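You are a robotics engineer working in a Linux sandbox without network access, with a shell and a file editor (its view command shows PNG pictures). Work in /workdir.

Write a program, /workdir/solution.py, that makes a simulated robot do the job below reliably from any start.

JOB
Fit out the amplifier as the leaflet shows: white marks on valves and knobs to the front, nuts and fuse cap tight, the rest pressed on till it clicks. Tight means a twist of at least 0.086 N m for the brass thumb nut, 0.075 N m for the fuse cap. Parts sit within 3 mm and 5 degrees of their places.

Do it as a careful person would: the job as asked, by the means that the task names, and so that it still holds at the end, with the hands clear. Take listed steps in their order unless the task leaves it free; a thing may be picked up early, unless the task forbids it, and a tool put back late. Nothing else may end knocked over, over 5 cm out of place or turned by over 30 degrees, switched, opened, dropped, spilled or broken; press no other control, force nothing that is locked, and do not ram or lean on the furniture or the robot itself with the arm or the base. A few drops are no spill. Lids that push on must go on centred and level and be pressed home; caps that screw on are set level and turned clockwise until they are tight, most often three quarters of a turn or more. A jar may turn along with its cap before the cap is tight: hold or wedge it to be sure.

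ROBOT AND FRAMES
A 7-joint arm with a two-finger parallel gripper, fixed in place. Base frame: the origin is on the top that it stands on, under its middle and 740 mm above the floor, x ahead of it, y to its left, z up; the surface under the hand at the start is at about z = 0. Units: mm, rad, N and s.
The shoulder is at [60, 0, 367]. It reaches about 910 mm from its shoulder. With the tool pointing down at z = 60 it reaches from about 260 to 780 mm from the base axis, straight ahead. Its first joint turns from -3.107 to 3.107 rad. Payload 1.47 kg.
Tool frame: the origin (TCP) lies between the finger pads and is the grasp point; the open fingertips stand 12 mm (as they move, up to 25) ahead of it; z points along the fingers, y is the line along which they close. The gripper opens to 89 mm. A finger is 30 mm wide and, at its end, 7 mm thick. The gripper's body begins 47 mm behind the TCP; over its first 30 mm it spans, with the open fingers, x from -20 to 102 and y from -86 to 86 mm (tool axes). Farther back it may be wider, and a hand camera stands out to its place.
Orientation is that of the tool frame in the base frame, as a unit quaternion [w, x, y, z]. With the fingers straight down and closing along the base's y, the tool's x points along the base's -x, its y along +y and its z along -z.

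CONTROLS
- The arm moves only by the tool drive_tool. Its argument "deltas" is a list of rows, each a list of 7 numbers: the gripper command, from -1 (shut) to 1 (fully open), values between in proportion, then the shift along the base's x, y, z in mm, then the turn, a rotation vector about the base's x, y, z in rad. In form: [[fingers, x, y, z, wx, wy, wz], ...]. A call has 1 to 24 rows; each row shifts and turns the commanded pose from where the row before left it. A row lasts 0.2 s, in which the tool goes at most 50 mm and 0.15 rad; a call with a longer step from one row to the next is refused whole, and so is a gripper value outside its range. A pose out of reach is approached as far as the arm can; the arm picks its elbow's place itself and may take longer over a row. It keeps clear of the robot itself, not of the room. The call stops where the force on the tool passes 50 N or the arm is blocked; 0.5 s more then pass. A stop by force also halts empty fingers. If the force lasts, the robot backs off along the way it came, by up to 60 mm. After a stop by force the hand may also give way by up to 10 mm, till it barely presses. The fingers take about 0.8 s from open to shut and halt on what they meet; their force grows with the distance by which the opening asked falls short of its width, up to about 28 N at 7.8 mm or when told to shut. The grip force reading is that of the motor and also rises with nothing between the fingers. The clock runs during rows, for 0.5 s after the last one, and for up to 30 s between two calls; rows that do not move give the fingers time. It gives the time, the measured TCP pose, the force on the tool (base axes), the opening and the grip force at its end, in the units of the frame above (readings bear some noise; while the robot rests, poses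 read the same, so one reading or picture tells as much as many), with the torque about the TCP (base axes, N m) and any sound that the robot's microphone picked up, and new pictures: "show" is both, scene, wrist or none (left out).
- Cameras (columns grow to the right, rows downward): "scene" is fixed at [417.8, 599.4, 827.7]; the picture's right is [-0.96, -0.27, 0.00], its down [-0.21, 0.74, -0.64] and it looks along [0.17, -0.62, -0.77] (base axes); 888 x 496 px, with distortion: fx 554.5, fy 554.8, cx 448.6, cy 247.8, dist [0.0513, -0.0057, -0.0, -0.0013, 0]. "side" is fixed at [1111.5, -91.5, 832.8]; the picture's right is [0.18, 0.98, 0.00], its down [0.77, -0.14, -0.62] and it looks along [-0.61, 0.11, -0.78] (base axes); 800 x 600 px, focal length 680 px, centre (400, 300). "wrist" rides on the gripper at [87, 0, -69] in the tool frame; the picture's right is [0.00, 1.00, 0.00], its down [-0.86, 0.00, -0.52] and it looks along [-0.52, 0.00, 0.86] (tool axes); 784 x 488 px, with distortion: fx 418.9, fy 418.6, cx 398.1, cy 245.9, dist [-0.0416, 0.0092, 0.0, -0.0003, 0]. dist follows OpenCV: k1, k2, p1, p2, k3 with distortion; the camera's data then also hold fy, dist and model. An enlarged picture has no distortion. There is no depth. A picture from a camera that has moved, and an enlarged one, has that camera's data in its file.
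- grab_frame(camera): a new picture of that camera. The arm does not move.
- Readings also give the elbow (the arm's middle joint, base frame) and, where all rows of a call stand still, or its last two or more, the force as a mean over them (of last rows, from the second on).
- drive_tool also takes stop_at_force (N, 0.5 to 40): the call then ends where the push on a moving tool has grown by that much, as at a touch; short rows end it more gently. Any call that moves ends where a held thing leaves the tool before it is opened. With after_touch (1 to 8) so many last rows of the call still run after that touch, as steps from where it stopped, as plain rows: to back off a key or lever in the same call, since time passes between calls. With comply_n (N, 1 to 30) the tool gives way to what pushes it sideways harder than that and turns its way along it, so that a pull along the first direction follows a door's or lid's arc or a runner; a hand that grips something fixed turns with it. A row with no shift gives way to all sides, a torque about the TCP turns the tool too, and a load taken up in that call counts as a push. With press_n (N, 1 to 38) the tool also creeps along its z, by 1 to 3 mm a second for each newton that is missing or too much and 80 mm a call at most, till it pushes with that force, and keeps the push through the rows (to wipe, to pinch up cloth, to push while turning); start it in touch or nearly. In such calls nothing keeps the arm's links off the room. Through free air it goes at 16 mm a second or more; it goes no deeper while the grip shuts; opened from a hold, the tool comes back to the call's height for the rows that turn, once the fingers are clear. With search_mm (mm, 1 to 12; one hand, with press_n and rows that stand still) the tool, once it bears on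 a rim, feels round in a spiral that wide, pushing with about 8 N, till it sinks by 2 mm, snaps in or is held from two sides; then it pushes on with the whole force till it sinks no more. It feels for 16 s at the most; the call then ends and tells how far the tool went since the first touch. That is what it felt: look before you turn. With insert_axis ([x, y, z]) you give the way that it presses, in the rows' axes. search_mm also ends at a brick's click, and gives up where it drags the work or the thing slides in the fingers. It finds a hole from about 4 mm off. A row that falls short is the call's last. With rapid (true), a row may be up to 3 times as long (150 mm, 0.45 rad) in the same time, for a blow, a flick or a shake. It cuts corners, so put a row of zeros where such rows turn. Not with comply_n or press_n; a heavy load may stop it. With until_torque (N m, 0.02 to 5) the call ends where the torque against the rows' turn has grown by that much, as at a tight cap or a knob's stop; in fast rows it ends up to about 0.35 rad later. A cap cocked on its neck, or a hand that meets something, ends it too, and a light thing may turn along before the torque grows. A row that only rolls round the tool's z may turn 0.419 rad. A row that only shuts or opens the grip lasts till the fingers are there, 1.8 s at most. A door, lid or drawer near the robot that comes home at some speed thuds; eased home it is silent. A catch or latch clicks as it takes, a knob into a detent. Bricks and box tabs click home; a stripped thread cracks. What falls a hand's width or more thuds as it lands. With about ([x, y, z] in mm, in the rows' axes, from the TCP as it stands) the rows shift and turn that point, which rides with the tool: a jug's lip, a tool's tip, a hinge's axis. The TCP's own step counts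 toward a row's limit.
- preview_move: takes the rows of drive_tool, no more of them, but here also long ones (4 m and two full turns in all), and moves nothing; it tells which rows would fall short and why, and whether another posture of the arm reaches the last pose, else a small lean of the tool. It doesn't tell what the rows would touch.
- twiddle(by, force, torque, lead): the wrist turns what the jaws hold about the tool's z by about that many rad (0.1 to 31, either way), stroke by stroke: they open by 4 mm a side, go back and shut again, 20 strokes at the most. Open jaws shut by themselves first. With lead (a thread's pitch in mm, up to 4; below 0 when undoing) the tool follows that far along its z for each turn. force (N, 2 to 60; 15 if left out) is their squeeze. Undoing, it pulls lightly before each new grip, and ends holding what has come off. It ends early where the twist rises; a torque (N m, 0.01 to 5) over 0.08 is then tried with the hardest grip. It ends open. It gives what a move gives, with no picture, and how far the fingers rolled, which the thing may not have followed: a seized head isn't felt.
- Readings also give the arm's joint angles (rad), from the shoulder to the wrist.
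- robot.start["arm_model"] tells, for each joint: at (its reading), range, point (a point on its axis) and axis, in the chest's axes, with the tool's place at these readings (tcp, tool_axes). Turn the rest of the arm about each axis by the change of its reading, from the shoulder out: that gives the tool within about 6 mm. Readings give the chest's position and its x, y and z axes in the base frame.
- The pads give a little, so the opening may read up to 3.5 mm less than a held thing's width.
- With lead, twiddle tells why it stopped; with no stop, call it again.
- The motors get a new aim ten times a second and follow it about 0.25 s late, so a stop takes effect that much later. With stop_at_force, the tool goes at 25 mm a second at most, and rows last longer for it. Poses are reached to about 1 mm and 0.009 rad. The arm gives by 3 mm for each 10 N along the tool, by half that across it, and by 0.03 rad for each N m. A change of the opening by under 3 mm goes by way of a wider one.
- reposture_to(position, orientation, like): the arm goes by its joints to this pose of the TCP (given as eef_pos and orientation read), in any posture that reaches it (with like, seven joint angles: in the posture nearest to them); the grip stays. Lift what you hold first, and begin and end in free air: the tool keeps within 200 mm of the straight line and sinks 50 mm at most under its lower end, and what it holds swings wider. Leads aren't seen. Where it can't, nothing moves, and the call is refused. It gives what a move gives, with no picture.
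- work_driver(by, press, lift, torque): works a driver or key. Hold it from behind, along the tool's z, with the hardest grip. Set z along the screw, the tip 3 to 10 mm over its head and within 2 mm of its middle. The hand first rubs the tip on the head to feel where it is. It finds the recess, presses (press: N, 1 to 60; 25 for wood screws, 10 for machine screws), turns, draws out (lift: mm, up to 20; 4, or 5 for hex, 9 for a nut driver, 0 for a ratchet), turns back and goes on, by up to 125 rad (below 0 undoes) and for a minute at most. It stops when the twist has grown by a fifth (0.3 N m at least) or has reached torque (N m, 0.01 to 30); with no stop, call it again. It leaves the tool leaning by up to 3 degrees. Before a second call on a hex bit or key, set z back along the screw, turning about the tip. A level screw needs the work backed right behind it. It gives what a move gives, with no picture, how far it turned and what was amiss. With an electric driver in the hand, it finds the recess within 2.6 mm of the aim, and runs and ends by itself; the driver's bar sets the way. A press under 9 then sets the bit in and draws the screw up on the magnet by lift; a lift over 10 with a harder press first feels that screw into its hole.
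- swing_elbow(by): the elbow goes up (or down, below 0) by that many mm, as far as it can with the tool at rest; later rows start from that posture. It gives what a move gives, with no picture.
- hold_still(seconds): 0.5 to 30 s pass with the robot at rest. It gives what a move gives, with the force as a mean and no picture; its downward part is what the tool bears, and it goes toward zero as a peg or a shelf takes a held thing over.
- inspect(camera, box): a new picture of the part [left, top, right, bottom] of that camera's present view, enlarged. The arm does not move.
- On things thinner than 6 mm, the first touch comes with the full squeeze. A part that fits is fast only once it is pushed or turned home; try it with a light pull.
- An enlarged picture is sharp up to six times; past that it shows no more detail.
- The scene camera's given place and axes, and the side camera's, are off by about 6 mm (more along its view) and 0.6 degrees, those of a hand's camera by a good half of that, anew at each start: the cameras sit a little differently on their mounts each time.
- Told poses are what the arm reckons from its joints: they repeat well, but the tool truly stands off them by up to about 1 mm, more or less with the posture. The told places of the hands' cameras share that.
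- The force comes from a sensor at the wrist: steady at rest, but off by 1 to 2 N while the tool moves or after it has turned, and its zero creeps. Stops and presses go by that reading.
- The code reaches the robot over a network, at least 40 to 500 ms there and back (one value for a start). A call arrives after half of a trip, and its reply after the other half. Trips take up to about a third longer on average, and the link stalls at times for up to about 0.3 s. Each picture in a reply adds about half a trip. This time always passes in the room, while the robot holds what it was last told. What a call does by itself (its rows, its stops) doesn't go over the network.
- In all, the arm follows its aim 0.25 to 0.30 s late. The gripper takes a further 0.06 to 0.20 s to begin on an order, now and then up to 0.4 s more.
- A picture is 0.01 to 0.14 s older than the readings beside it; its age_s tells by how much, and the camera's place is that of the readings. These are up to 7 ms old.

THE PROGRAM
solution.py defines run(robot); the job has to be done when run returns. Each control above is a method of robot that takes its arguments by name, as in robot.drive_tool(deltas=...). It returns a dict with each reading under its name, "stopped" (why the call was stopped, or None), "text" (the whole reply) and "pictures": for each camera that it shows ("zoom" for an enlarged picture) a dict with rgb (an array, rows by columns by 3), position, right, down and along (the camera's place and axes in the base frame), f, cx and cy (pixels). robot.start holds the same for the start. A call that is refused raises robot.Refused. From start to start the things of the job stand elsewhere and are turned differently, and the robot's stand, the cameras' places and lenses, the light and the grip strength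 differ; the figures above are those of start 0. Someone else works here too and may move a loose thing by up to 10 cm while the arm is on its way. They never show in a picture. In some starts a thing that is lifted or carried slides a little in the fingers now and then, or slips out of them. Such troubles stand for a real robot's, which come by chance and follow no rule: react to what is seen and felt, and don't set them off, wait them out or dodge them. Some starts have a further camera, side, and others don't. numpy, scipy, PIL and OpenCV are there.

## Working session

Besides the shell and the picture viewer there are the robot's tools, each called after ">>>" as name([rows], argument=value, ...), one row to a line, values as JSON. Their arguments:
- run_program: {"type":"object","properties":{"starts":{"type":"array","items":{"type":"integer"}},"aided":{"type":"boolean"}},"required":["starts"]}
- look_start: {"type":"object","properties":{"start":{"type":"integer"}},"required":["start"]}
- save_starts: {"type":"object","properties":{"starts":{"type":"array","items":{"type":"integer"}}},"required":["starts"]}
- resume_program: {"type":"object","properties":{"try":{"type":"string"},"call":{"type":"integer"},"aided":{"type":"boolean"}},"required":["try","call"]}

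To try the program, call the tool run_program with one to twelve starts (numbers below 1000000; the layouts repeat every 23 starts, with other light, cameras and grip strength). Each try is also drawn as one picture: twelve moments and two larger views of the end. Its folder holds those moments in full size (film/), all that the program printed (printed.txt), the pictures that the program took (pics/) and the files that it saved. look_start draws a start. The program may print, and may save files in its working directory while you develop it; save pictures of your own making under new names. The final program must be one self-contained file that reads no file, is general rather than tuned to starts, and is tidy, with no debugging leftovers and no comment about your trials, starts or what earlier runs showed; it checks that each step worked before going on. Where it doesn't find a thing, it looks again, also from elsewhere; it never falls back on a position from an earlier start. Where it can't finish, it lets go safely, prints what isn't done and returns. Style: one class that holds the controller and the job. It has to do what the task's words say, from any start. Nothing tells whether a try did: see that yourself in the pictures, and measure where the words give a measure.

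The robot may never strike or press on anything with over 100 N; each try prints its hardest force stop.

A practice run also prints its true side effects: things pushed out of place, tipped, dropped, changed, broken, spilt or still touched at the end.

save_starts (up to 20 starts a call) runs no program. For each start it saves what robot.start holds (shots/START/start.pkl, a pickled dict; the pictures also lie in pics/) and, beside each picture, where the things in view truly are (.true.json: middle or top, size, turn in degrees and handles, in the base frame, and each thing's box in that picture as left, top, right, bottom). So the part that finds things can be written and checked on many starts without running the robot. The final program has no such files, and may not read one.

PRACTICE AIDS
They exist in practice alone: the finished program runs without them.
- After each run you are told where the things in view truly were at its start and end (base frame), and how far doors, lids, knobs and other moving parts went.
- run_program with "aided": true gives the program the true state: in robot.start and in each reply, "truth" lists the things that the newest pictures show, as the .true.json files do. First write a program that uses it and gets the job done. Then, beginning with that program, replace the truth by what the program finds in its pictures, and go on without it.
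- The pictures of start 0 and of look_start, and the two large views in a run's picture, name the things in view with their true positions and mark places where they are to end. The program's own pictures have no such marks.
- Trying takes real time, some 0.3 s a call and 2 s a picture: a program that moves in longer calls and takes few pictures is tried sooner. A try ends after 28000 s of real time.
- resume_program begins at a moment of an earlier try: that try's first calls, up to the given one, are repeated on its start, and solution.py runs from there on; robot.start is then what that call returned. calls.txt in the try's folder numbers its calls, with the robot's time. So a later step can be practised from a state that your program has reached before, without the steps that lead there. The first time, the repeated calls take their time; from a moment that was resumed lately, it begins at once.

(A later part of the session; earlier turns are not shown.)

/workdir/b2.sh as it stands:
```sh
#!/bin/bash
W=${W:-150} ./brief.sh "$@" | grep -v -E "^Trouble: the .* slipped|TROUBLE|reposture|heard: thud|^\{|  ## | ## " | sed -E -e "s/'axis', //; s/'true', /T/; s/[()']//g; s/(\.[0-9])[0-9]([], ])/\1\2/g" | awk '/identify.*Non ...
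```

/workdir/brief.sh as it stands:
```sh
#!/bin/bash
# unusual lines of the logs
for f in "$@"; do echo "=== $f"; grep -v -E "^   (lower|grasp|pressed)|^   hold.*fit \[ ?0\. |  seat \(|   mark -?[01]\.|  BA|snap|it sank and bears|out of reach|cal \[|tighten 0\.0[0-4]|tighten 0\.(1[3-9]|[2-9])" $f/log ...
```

```bash
cd /workdir && W=170 ./b2.sh runs/033_start1004 runs/033_start1001 runs/033_start1003
```

```text
=== runs/033_start1004
1004 {}
[54 t73] survey 16 min 0.5 missing [] 
[54 t73] == transformer cover [ 0. 62. 0.]
 hold [-0.1 0.2 33.6] tilt [-90.1 0.3 -0.2] op 70.0 slid 0.3 true-est [-0.5 0.3 -1.9] yaw -0.3
 hold [-0.1 0.5 33.6] tilt [-90.0 0.7 -0.3 ] op 70.0 slid 0.3 true-est [-1.0 -0.2 -1.8] yaw 0.3
 hold [-0.1 0.3 33.7 ] tilt [-90.0 0.8 -0.3 ] op 70.0 slid 0.2 true-est [-0.3 -0.4 -0.9] yaw 0.4
[75 t111] == brass thumb nut [-22. 62. 47.]
 hold [-0.2 0.0 28.4] tilt [-109.9 0.2 0.3] op 17.2 slid 0.5 true-est [-0.6 -0.7 -0.8] yaw -1.2
 # 92 t 131.8 stopped in row 8: the held thing left the tool; the commanded pose is now the measured one
 seat match 0.0 -3
 seat match 0.1 -3
[125 t181] identify nut [-236.7 68.2 -42. ] 105 [-234.0, 66.8, -39.0], [-0.3, 0.5, 0.7], 0.4 T[-233.2, 69.4, -40.0], 90
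[125 t181] survey 15 min 0.4 missing [] nut-232,63 0.44
[125 t181] shift nut [-234.0 66.8 -39.0] yaw -104 lean 38 -> -0 to [ 336. -100. -50.] lying False drop 0 cost 65 off [ 7. -0. 31.]
 hold [ 7.0 0. 30.1] tilt [78.3 0.0 0.4 ] op 14.5 slid 0.0 true-est [0.0 0.2 1.1] yaw -100.3
 hold [ 6.9 0.4 29.6] tilt [78.3 0.2 0.4 ] op 13.9 slid 0.7 true-est [-0.1 0.0 1.8] yaw -102.2
 hold [ 6.8 0.7 29.4 ] tilt [78.3 0.3 0.3] op 13.9 slid 0.4 true-est [-0.4 -0.5 2.3] yaw -102.2
 hold [-0.1 0.3 29.1] tilt [-89.8 -0.3 -0.3] op 18.2 slid 0.4 true-est [-0.3 -0.7 -1.5] yaw -0.1
 hold [-0.1 0.1 29.0] tilt [-89.8 -0.4 -0.3] op 18.2 slid 0.3 true-est [ 0.3 -0.4 -0.7] yaw 0.0
 hold [-0.1 0.2 29.0] tilt [-89.8 -0.3 -0.3] op 18.2 slid 0.2 true-est [ 0.4 -0.2 -0.6] yaw 0.2
 hold [-0.0 0.1 29.5] tilt [93.7 0.0 -0.1] op 13.9 slid 0.2 true-est [-0.4 0.0 -2.2] yaw -85.5
 hold [-0.1 0.0 29.5] tilt [93.7 -0.0 -0.1] op 13.9 slid 0.2 true-est [-0.1 -0.0 -2.8] yaw -85.7
 hold [-0.2 0.2 29.2] tilt [93.7 0.0 -0.1] op 13.9 slid 0.3 true-est [ 0.3 -0.5 -2.4] yaw -85.2
 hold [-0.2 0.1 29.1] tilt [93.7 0.0 -0.1] op 13.9 slid 0.1 true-est [ 0.8 -0.4 -2.7] yaw -85.2
 # 258 t 385.5 the tool went since the first touch: [7.1, -7.7, -7.7]
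Trouble: the brass thumb nut does not go into its seat.
 hold [-0.0 0.0 29.2 ] tilt [93.7 0.0 -0.1] op 13.9 slid 0.2 true-est [ 0.2 -0.5 -2.1 ] yaw -85.7
 hold [-0.0 -0.0 29.2] tilt [93.7 -0.0 -0.1] op 13.9 slid 0.1 true-est [-0.1 0.3 -2.5] yaw -85.5
 hold [-0.0 -0.1 29.1] tilt [93.7 0.0 -0.1] op 13.9 slid 0.1 true-est [-0.1 0.5 -2.3] yaw -86.1
Trouble: the brass thumb nut is no longer where it was.
 seat match 0.1 -3
 seat match 0.0 -3
  (1 misses)
 seat match 0.1 -3
 seat match 0.0 -3
[376 t555] identify nut [336.2 -49.7 -42. ] 205 [334.4, -49.9, -39.7], [0.3 , 0.3, 0.8], 0.4 T[334.4, -49.1, -40.0], 90
[376 t555] survey 14 min 0.4 missing [] nut332,-52 0.43
[376 t555] shift nut [334.4 -49.9 -39.7] yaw 3 lean 7 -> -19 to [ 336. -100. -50.] lying False drop 1 cost 190 off [-7.4 -0. 33.9]
 # 384 t 573.4 stopped in row 3: the held thing left the tool; the commanded pose is now the measured one
 seat match 0.1 -3
 seat match 0.0 -3
  (1 misses)
 seat match 0.1 -3
 seat match 0.0 -3
  (1 misses)
 seat match 0.1 -3
 seat match 0.0 -3
  (1 misses)
[545 t814] survey 13 min 0.6 missing [brass thumb nut] 
Stopped: the brass thumb nut is nowhere to be found.
Not done: brass thumb nut, capacitor, capacitor, small valve, small valve, large valve, large valve, valve guard, valve guard, fuse, fuse cap, lamp lens, large knob, smal
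real 1045 wall 58 fitted 2
=== runs/033_start1001
1001 {}
[50 t71] survey 16 min 0.5 missing [] 
[50 t71] == transformer cover [-0. 62. 0.]
 hold [-0.2 0.2 33.0] tilt [-90.1 -0.2 0.2] op 69.9 slid 0.3 true-est [-0.1 -0.8 -1.6] yaw 0.0
 hold [-0.1 -0.0 33.1] tilt [-90.1 0.1 0.2] op 69.9 slid 0.3 true-est [-0.3 0.0 -1.0] yaw 0.1
 hold [-0.1 -0.1 33.0] tilt [-90.1 0.2 0.2] op 69.9 slid 0.1 true-est [-0.6 -0.0 -1.3] yaw 0.1
[76 t116] == brass thumb nut [-22. 62. 47.]
Trouble: the brass thumb nut is no longer where it was.
[87 t130] survey 15 min 0.6 missing [] nut-280,36 0.84
Trouble: the brass thumb nut is no longer where it was.
[119 t184] identify nut [-284.4 37.8 -42. ] 178 [-279.8, 36.7, -42.6 ], [-0. , -0.0, 1. ], 0.7 T[-280.0, 36.3 , -41.9], 0
[119 t184] survey 15 min 0.6 missing [] 
[119 t184] shift nut [-279.8 36.7 -42.6 ] yaw -137 lean 8 -> -8 to [335.9 -99.9 -49.9] lying False drop 0 cost 70 off [-3.1 0.0 31.4]
 hold [-3.3 -0.2 31.4] tilt [-138.1 7.6 -0.0] op 17.6 slid 0.3 true-est [-0.3 -0.6 -0.4] yaw 140.2
 hold [-3.2 0.3 31.6] tilt [-138.1 7.5 -0.0] op 17.6 slid 0.6 true-est [-0.8 -0.3 -0.6] yaw 139.9
 hold [-3.2 0.2 31.7] tilt [-138.1 7.5 -0.0] op 17.6 slid 0.2 true-est [-0.3 -0.3 -0.5] yaw 140.1
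 hold [-6.6 0.2 29.6] tilt [-89.9 -14.7 0.0] op 17.9 slid 0.2 true-est [ 0.6 0.1 -1.2] yaw 0.0
 hold [-6.6 0.6 29.5] tilt [-89.9 -14.8 0.0] op 17.9 slid 0.5 true-est [-0.0 -0.3 -0.9] yaw 0.1
 hold [-6.6 0.3 29.5] tilt [-89.9 -14.9 0.0] op 17.9 slid 0.4 true-est [ 0.4 -0.4 -0.9] yaw 0.1
[157 t247] take_upright [0.2 0.1 5.1 ]
 hold [ 0.4 0.3 28.9] tilt [-93.5 -0.1 -0.4] op 17.9 slid 0.4 true-est [ 0.4 0.0 -0.8] yaw 139.9
 hold [ 0.4 0.4 28.8] tilt [-93.5 -0.1 -0.4] op 17.9 slid 0.1 true-est [-0.3 -0.5 -1.0] yaw 140.0
 hold [ 0.4 -0.0 28.9] tilt [-93.5 -0.1 -0.4] op 17.9 slid 0.5 true-est [ 0.0 0.2 -0.6] yaw 139.9
Trouble: injected.
 seat match 0.6 3
 seat match 0.6 4
[312 t473] survey 14 min 0.6 missing [] nut22,62 0.61
[312 t473] take_upright [0. 0. 3.5]
[408 t604] == capacitor [-90. 62. 0.]
 hold [ 4.1 -0.0 40.9] tilt [-79.8 7.3 0.1] op 29.6 slid 0.6 true-est [-0.1 0.1 -1.0] yaw 0.0
 hold [ 3.9 0.0 41.1] tilt [-79.8 7.1 0.1] op 29.6 slid 0.3 true-est [-0.1 -0.3 -0.8] yaw 0.1
 hold [ 3.9 0.1 41.1 ] tilt [-79.8 7.3 0.1] op 29.6 slid 0.1 true-est [-0.5 -0.4 -1.7] yaw 0.2
 hold [ 4.5 -0.0 40.5] tilt [-79.8 7.8 0.1] op 29.6 slid 0.8 true-est [-0.8 0.5 -0.8] yaw 0.1
[437 t640] == capacitor [90. 62. 0.]
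 hold [-8.0 0.2 40.8] tilt [ 39.8 -14. 0.4] op 30.0 slid 0.5 true-est [-0.0 -0.4 -1.2 ] yaw 0.1
 hold [-7.8 -0.1 40.7] tilt [ 39.8 -14.1 0.3] op 30.0 slid 0.4 true-est [-0.1 0.1 -1.2] yaw -0.1
 hold [-7.8 0.1 40.6] tilt [ 39.8 -14.0 0.3] op 30.0 slid 0.3 true-est [-0.6 -0.3 -0.7] yaw -0.2
 hold [-7.5 -0.0 40.4] tilt [ 39.8 -13.6 0.3] op 29.6 slid 0.4 true-est [-0.4 0.2 -0.9] yaw 0.3
[462 t677] == small valve [-31. 0. 0.]
 hold [-0.1 0.4 63.2] tilt [-72.6 -0.1 -0.0] op 27.2 slid 0.5 true-est [-0.1 -0.1 -1.6] yaw 0.2
 hold [-0.3 0.0 62.9] tilt [-73.0 -0.2 0.0] op 27.2 slid 0.5 true-est [-0.3 -0.3 -0.6] yaw -0.2
 hold [-0.3 0.4 63.0] tilt [-72.9 -0.2 0.0] op 27.2 slid 0.4 true-est [-0.1 -0.0 -1.0] yaw -0.1
[490 t714] == small valve [31. -0. 0.]
 hold [ 0.1 0.0 62.9] tilt [-124.2 0.0 0.0] op 27.9 slid 0.1 true-est [ 0.6 -0.0 -1.2] yaw 0.0
 hold [ 0. 0.2 62.8] tilt [-124.0 -0.0 0.0] op 27.9 slid 0.2 true-est [-0. 0. -1.5] yaw 0.8
 hold [-0.3 -0.0 62.5] tilt [-124.1 -0.2 0.0] op 27.9 slid 0.6 true-est [-0.8 -0.1 -1.6] yaw 0.7
[526 t763] == large valve [-90. -0. 0.]
 hold [-0.7 0.6 71.0] tilt [-140.9 0.0 0.0] op 31.6 slid 0.8 true-est [ 0.1 0.0 -1.4] yaw -0.6
 hold [-1.0 0.6 70.6] tilt [-140.4 -0.1 0. ] op 31.6 slid 0.5 true-est [-0.5 -0.4 -0.7] yaw 0.4
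 hold [-1. 0.8 70.7] tilt [-140.0 -0.1 -0. ] op 31.2 slid 0.3 true-est [ 0.2 0.3 -0.6] yaw 0.8
[557 t801] == large valve [90. -0. 0.]
 hold [-0.5 0.5 71.6] tilt [-38.7 -0.3 0.0] op 32.0 slid 0.6 true-est [-0.3 -0.5 -0.7] yaw 0.2
 hold [-0.5 -0.3 71.6] tilt [-39.4 -0.4 0.1 ] op 32.0 slid 0.9 true-est [ 0.0 -0.2 -1.3] yaw -0.8
 hold [-0.7 0.1 71.3] tilt [-38.9 -0.5 0. ] op 32.0 slid 0.6 true-est [-0.1 -0.1 -1.0] yaw 0.7
[589 t841] == valve guard [-90. -0. 0.]
 hold [-8.9 -0.0 76.3] tilt [-149.9 -7.0 0.0] op 43.9 slid 0.4 true-est [-0.1 0.1 -0.5] yaw 0.0
 hold [-8.6 0.1 76.1] tilt [-149.9 -7.2 0.0] op 43.9 slid 0.5 true-est [-0.4 0.3 -0.9] yaw -0.1
 hold [-8.8 0.1 75.9] tilt [-149.9 -7.0 0.0] op 43.9 slid 0.3 true-est [-0.2 -0.3 -0.1] yaw -0.1
[613 t878] == valve guard [90. -0. 0.]
 hold [ 0.5 0.3 76.9] tilt [-89.7 -0.0 -0.0] op 44.9 slid 0.6 true-est [-0.3 -0.5 -0.5] yaw 0.0
 hold [ 0.5 0.0 76.4] tilt [-89.7 -0.1 0.0] op 44.9 slid 0.6 true-est [-0.1 0.0 -0.8] yaw 0.9
 hold [ 0.7 0.4 76.4] tilt [-89.7 -0.0 0.0] op 44.9 slid 0.5 true-est [-0.3 -0.0 -0.5] yaw 0.9
[641 t917] == fuse [-96. -54. 0.]
 hold [ 0.0 -0.1 46.3] tilt [-90.4 0.1 -0.0] op 6.0 slid 0.3 true-est [-0.1 0.0 -0.3] yaw 0.0
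 hold [-0.1 -0.2 46.3] tilt [-90.4 -0.2 -0.0] op 6.0 slid 0.2 true-est [ 0.2 0.4 -0.9 ] yaw -0.2
 hold [-0. -0.2 46.3] tilt [-90.4 -0.0 -0.0] op 6.0 slid 0.1 true-est [-0.3 0.4 -1.1] yaw 0.3
[664 t946] == fuse cap [-96. -54. 12.]
 hold [-6.5 0.3 31.2] tilt [-89.9 -13.7 -0.0] op 22.0 slid 0.7 true-est [ 0.1 0.4 -1.3] yaw 0.0
 hold [-6.5 0.2 31.1] tilt [-89.9 -13.7 -0.0] op 22.0 slid 0.2 true-est [ 0.1 -0.3 -1.2] yaw -0.0
 hold [-6.5 0.1 30.8] tilt [-89.9 -13.5 0.0] op 22.0 slid 0.3 true-est [-0.0 -0.3 -1.0] yaw -0.0
[695 t982] take_upright [0.3 0.0 3.2]
Trouble: injected.
 seat match 0.7 3
 seat match 0.6 2
[721 t1020] survey 4 min 0.7 missing [] fc-96,-54 0.71
[721 t1020] take_upright [0. 0. 2.5]
[874 t1188] == lamp lens [-52. -54. 0.]
 hold [ 6.3 0.3 31.1] tilt [10.1 14.1 -0.3] op 16.8 slid 0.4 true-est [-0.1 -0.5 -1.0] yaw -0.0
 hold [ 6.4 0.1 31.2] tilt [10.1 14.0 -0.3] op 16.8 slid 0.3 true-est [ 0.0 -0.1 -1.0] yaw 0.1
 hold [ 6.4 0.3 30.9] tilt [10.1 14.2 -0.3] op 16.8 slid 0.3 true-est [-0.3 0.0 -0.8] yaw 0.1
 hold [ 6.5 0.2 30.8] tilt [10.1 14.3 -0.4 ] op 16.8 slid 0.2 true-est [-0.5 0.3 -0.6] yaw 0.0
 lens not pressed
 seat match 0.8 0
 seat match 0.8 0
[932 t1277] survey 3 min 0.7 missing [] le-52,-54 0.83
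 # 945 t 1293.5 heard: pop
 hold [-0.4 0.3 28.1] tilt [-89.6 0.5 0.0] op 16.4 slid 0.7 true-est [ 0.4 -0.4 -1.4] yaw -103.0
 hold [ 0.0 0.1 28.2] tilt [-89.6 0.5 0.0] op 16.4 slid 0.5 true-est [-0.5 0.2 -0.6] yaw -103.0
[957 t1307] == large knob [ 0. -54. 3.]
 hold [ 0.1 0.5 28.4] tilt [-88.9 -0.2 -0.2 ] op 36.0 slid 0.5 true-est [ 0.5 -0.3 -0.9] yaw 0.2
 hold [ 0.2 0.2 28.5] tilt [-89.3 -0.1 -0.2] op 36.0 slid 0.3 true-est [-0.6 -0.0 -0.9] yaw -0.5
 hold [ 0.2 0.1 28.3] tilt [-89.2 -0.0 -0.2] op 36.0 slid 0.2 true-est [-0.6 0.2 -1.1] yaw 0.1
[981 t1336] == small knob [ 70. -54. 3.]
 hold [ 2.8 0.4 29.2 ] tilt [-98.7 7.1 -0.0] op 21.6 slid 0.6 true-est [ 0.3 0.1 -0.4] yaw -0.7
 hold [ 2.7 0.3 28.7] tilt [-98.7 7.2 0.0] op 21.6 slid 0.5 true-est [ 0.1 -0.3 -0.7] yaw -0.3
 hold [ 2.8 0.1 29.0] tilt [-98.1 7.1 0.0] op 21.6 slid 0.4 true-est [-0.1 -0.0 -0.7] yaw 0.3
real 1712 wall 64 fitted 16
=== runs/033_start1003
1003 {}
[51 t75] survey 16 min 0.5 missing [] 
[51 t75] == transformer cover [-0. 62. 0.]
 hold [-0.4 0.4 31.6] tilt [-90.0 -0.2 -0.3] op 69.9 slid 0.6 true-est [ 0.3 -1.0 -1.0] yaw 0.1
 hold [-0.3 0.3 31.8] tilt [-90.0 0.3 -0.3] op 69.9 slid 0.3 true-est [ 0.0 -0.9 -1.4] yaw 0.4
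 hold [-0.3 0.3 31.8] tilt [-89.9 0.2 -0.4] op 69.9 slid 0.1 true-est [ 0.3 -0.4 -1.7] yaw -0.1
[72 t115] == brass thumb nut [-22. 62. 47.]
 hold [-11.8 0.1 31.3] tilt [-89.9 -27.9 -0.3] op 18.0 slid 0.2 true-est [ 0.7 -0.1 -1.6] yaw 0.2
 hold [-11.8 0.5 31.4] tilt [-89.9 -28.0 -0.3] op 18.0 slid 0.4 true-est [ 1.3 -0.6 -1.3] yaw 0.2
 hold [-12.0 0.0 31.1] tilt [-89.9 -28.5 -0.3] op 18.0 slid 0.6 true-est [ 0.9 -0.1 -1.6] yaw 0.2
[95 t145] take_upright [0.3 0.1 5.2 ]
 hold [ 0.1 0.0 29.6] tilt [-90.1 -0.6 -0.2 ] op 18.0 slid 0.8 true-est [ 1.8 -0.5 -2.4] yaw 0.2
 hold [ 0.1 -0.3 29.6] tilt [-90.1 -0.7 -0.2] op 18.0 slid 0.4 true-est [ 1.6 -0.3 -2.6] yaw 0.1
 hold [ 0.0 -0.2 29.6] tilt [-90.1 -1.0 -0.2 ] op 18.0 slid 0.2 true-est [ 2.8 0.1 -3.0] yaw 0.2
Trouble: injected.
 seat match 0.6 3
 seat match 0.6 3
[254 t385] survey 14 min 0.5 missing [] nut22,62 0.64
[254 t385] take_upright [0. 0. 3.]
[293 t449] == capacitor [-90. 62. 0.]
 hold [ 5.2 -0.0 40.7] tilt [-80.1 7.8 0.1] op 29.7 slid 0.4 true-est [-0.2 -0.6 -1.4] yaw 0.2
 hold [ 4.9 -0.3 40.7] tilt [-80.1 7.8 0.1] op 29.7 slid 0.4 true-est [ 0.0 -0.4 -1.8] yaw -0.2
 hold [ 5.0 0.2 40.7] tilt [-80.1 7.9 0.1] op 29.7 slid 0.7 true-est [-0.6 -0.8 -2.1] yaw -0.5
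 hold [ 4.1 -0.1 40.7] tilt [-80.1 6.4 0.1] op 29.7 slid 1.0 true-est [ 0.0 -0.3 -1.1] yaw -0.0
[317 t481] == capacitor [90. 62. 0.]
 hold [-7.9 -0.0 40.4] tilt [ 40.1 -13.5 0.1] op 30.0 slid 0.2 true-est [ 0.9 -0.3 -1.7] yaw 0.2
 hold [-8.1 0.0 40.1] tilt [ 40.1 -13.8 0.0] op 30.0 slid 0.3 true-est [ 0.2 -0.6 -1.5] yaw 0.1
 hold [-7.5 0.1 40.4] tilt [ 40.1 -13.6 0.0] op 30.0 slid 0.7 true-est [ 0.2 -0.6 -1.1] yaw 0.3
 hold [-7.7 0.3 40.1 ] tilt [ 40.1 -13.5 0.0] op 30.0 slid 0.4 true-est [-0.3 -0.8 -1.1] yaw -0.1
 # 346 t 521.5 the tool went since the first touch: [-0.3, 0.0, -4.4]
[349 t524] == small valve [-31. 0. 0.]
 hold [-0.8 -0.0 62.2] tilt [-73.2 -0.5 0.0] op 27.3 slid 0.9 true-est [ 0.7 -0.5 -1.8] yaw -0.3
 hold [-0.7 0.1 62.3] tilt [-72.9 -0.4 0.0] op 27.3 slid 0.2 true-est [ 0.2 -0.8 -1.5] yaw 0.4
 hold [-0.7 -0.0 62.3] tilt [-73.2 -0.4 0.0] op 27.3 slid 0.2 true-est [-0.0 -0.5 -1.4] yaw 0.1
[383 t567] == small valve [31. 0. 0.]
 hold [ 0.4 0.4 63.2] tilt [-98.9 0.2 -0.1] op 27.9 slid 0.8 true-est [-0.2 -0.1 -2.1] yaw -0.0
 hold [ 0.3 -0.0 62.8] tilt [-98.9 0.2 -0.1] op 27.9 slid 0.6 true-est [-0.1 -0.7 -2.1] yaw 0.1
 hold [ 0.5 0.2 63.1] tilt [-98.7 0.3 -0.1] op 27.9 slid 0.4 true-est [ 0.0 -0.7 -2.1] yaw 0.2
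[416 t612] == large valve [-90. 0. 0.]
 hold [ 0.1 0.3 71.0] tilt [-141.1 -0.0 0.1] op 31.2 slid 0.5 true-est [-0.3 0.0 -2.1] yaw -0.4
 hold [-0.1 0.6 71.0] tilt [-140.7 -0.2 0.1 ] op 31.5 slid 0.4 true-est [-0.6 -0.6 -1.6] yaw -0.3
 hold [-0.0 0.7 71.1 ] tilt [-140.9 -0.2 0.1] op 31.5 slid 0.1 true-est [-0.4 -0.5 -2.3 ] yaw -0.1
[441 t647] == large valve [90. -0. 0.]
 hold [-1.0 0.0 71.4] tilt [-38.9 -0.3 0.1] op 32.1 slid 1.0 true-est [ 0.4 -0.4 -1.1] yaw 0.5
 hold [-1. -0.3 71.4] tilt [-39.0 -0.2 0.1] op 32.1 slid 0.4 true-est [ 0.5 -0.9 -1.3] yaw 1.0
 hold [-1.0 -0.2 71.4] tilt [-39.0 -0.3 0.1] op 32.1 slid 0.1 true-est [ 0.5 -0.8 -1.3] yaw 1.1
 hold [-1. 0.0 71.5] tilt [-38.7 -0.2 0.0] op 32.1 slid 0.3 true-est [ 0.5 -0.8 -1.0] yaw 0.9
[468 t683] == valve guard [-90. 0. 0.]
 hold [-9.1 0.7 76.3] tilt [-150.0 -7.4 -0.3] op 44.1 slid 1.1 true-est [-0.8 -0.4 -1.6] yaw 0.2
 hold [-9.4 0.5 76.5] tilt [-150.0 -7.5 -0.2] op 44.1 slid 0.4 true-est [ 0.5 -0.9 -0.4] yaw -0.1
 hold [-9.4 0.2 75.5] tilt [-150.0 -7.5 -0.2] op 44.1 slid 1.0 true-est [ 0.2 -0.8 -0.5] yaw 0.1
[495 t721] == valve guard [90. -0. 0.]
 hold [-0.0 0.2 77.1] tilt [-89.8 -0.1 -0.0] op 44.7 slid 0.7 true-est [-0.7 0.2 -0.8] yaw 0.2
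 hold [ 0.0 0. 77.1 ] tilt [-89.8 -0.1 -0.1] op 44.7 slid 0.2 true-est [-0.8 0.3 -0.9 ] yaw 0.0
 hold [ 0.2 0.5 76.7] tilt [-89.8 -0.1 -0.1] op 44.7 slid 0.7 true-est [-0.8 -0.5 -0.6] yaw -0.1
[521 t759] == fuse [-96. -54. 0.]
 hold [-0.3 -0.2 46.8] tilt [-90.1 -0.2 -0.0] op 6.0 slid 0.3 true-est [ 0.8 0.3 -1.9] yaw 0.3
 hold [-0.1 -0.4 46.7] tilt [-90.1 0.0 -0.0] op 6.0 slid 0.2 true-est [ 0.3 -0.3 -1.3 ] yaw 0.0
 hold [-0.3 -0.2 46.7] tilt [-90.1 -0.2 -0.0] op 6.0 slid 0.2 true-est [ 0.4 -0.7 -1.7] yaw 0.0
 hold [-0.4 0.0 46.8] tilt [-90.1 -0.3 -0.0] op 6.0 slid 0.4 true-est [ 0.3 -0.0 -2.0] yaw 0.0
 # 543 t 786.2 the tool went since the first touch: [-1.0, -0.4, -16.5]
[546 t789] == fuse cap [-96. -54. 12.]
 hold [-12.0 0.1 31.1] tilt [-89.7 -27.9 0.4] op 21.9 slid 0.3 true-est [ 0.7 -0.7 -1.8] yaw 0.2
 hold [-11.6 -0.2 31.8] tilt [-89.7 -28.0 0.4] op 21.9 slid 0.9 true-est [ 0.9 0.0 -1.6] yaw -0.2
 hold [-11.7 -0.2 31.4] tilt [-89.7 -27.3 0.4] op 21.9 slid 0.5 true-est [ 1.1 0.7 -1.8] yaw 0.3
[574 t826] take_upright [-0.7 0.2 2.3]
Trouble: injected.
 seat match 0.7 4
 seat match 0.6 1
[629 t901] survey 4 min 0.6 missing [] fc-96,-54 0.71
[629 t901] take_upright [0. 0. 2.5]
[697 t980] == lamp lens [-52. -54. 0.]
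 hold [ 5.4 -0.0 29.3 ] tilt [ 9.7 14.0 -0.0] op 16.8 slid 1.3 true-est [ 0.0 -0.1 -0.5] yaw 0.2
 hold [ 5.2 -0.2 29.2] tilt [ 9.7 13.7 -0.0] op 16.8 slid 0.2 true-est [-1.3 0.3 -0.4] yaw -0.0
 hold [ 5.1 0.0 29.1] tilt [ 9.7 13.8 -0.0] op 16.8 slid 0.3 true-est [-1.4 -0.2 -0.3] yaw -0.5
 lens not pressed
 seat match 0.8 1
 seat match 0.8 0
[764 t1078] survey 3 min 0.6 missing [] le-52,-54 0.82
 # 772 t 1089.8 heard: pop
 hold [-0.0 -0.0 28.3] tilt [-90.0 0.2 -0.1 ] op 16.5 slid 0.2 true-est [ 0.2 -0.5 -1.9] yaw -103.8
[778 t1097] == large knob [ 0. -54. 3.]
 hold [ 0.2 -0.2 28.7] tilt [-89.4 -0.4 -0.0] op 36.0 slid 0.6 true-est [ 0.8 -0.2 -1.9] yaw 0.2
 hold [ 0.5 -0.2 29.1] tilt [-89.4 -0.1 -0.0] op 36.0 slid 0.5 true-est [ 0.1 -0.1 -1.5] yaw 0.6
 hold [ 0.5 0.2 28.3] tilt [-89.5 -0.2 -0.0] op 36.0 slid 0.9 true-est [ 0.4 -0.2 -2.0] yaw 0.1
 hold [ 0.7 0.0 28.0] tilt [-89.4 0.1 -0.0] op 36.0 slid 0.4 true-est [ 0.0 -0.7 -0.9] yaw 0.1
[802 t1127] == small knob [ 70. -54. 3.]
 hold [ 3.7 0.1 29.1] tilt [-99.3 7.4 -0.1 ] op 21.6 slid 0.4 true-est [ 0.1 -0.0 -1.8] yaw -0.4
 hold [ 3.4 0.1 28.7 ] tilt [-100.1 7.3 -0.1] op 21.6 slid 0.5 true-est [-0.1 -0.5 -0.9 ] yaw -0.6
 hold [ 3.5 -0.2 28.9] tilt [-99.5 7. -0.1] op 21.6 slid 0.4 true-est [ 0.0 -0.2 -1.3 ] yaw -0.2
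 hold [ 3.3 -0.1 28.7] tilt [-99.4 7.1 -0.2] op 21.6 slid 0.3 true-est [-0.4 -0.1 -1.5] yaw -0.5
 # 821 t 1152.6 the tool went since the first touch: [-0.8, -0.2, -9.5]
real 1474 wall 41 fitted 16
```

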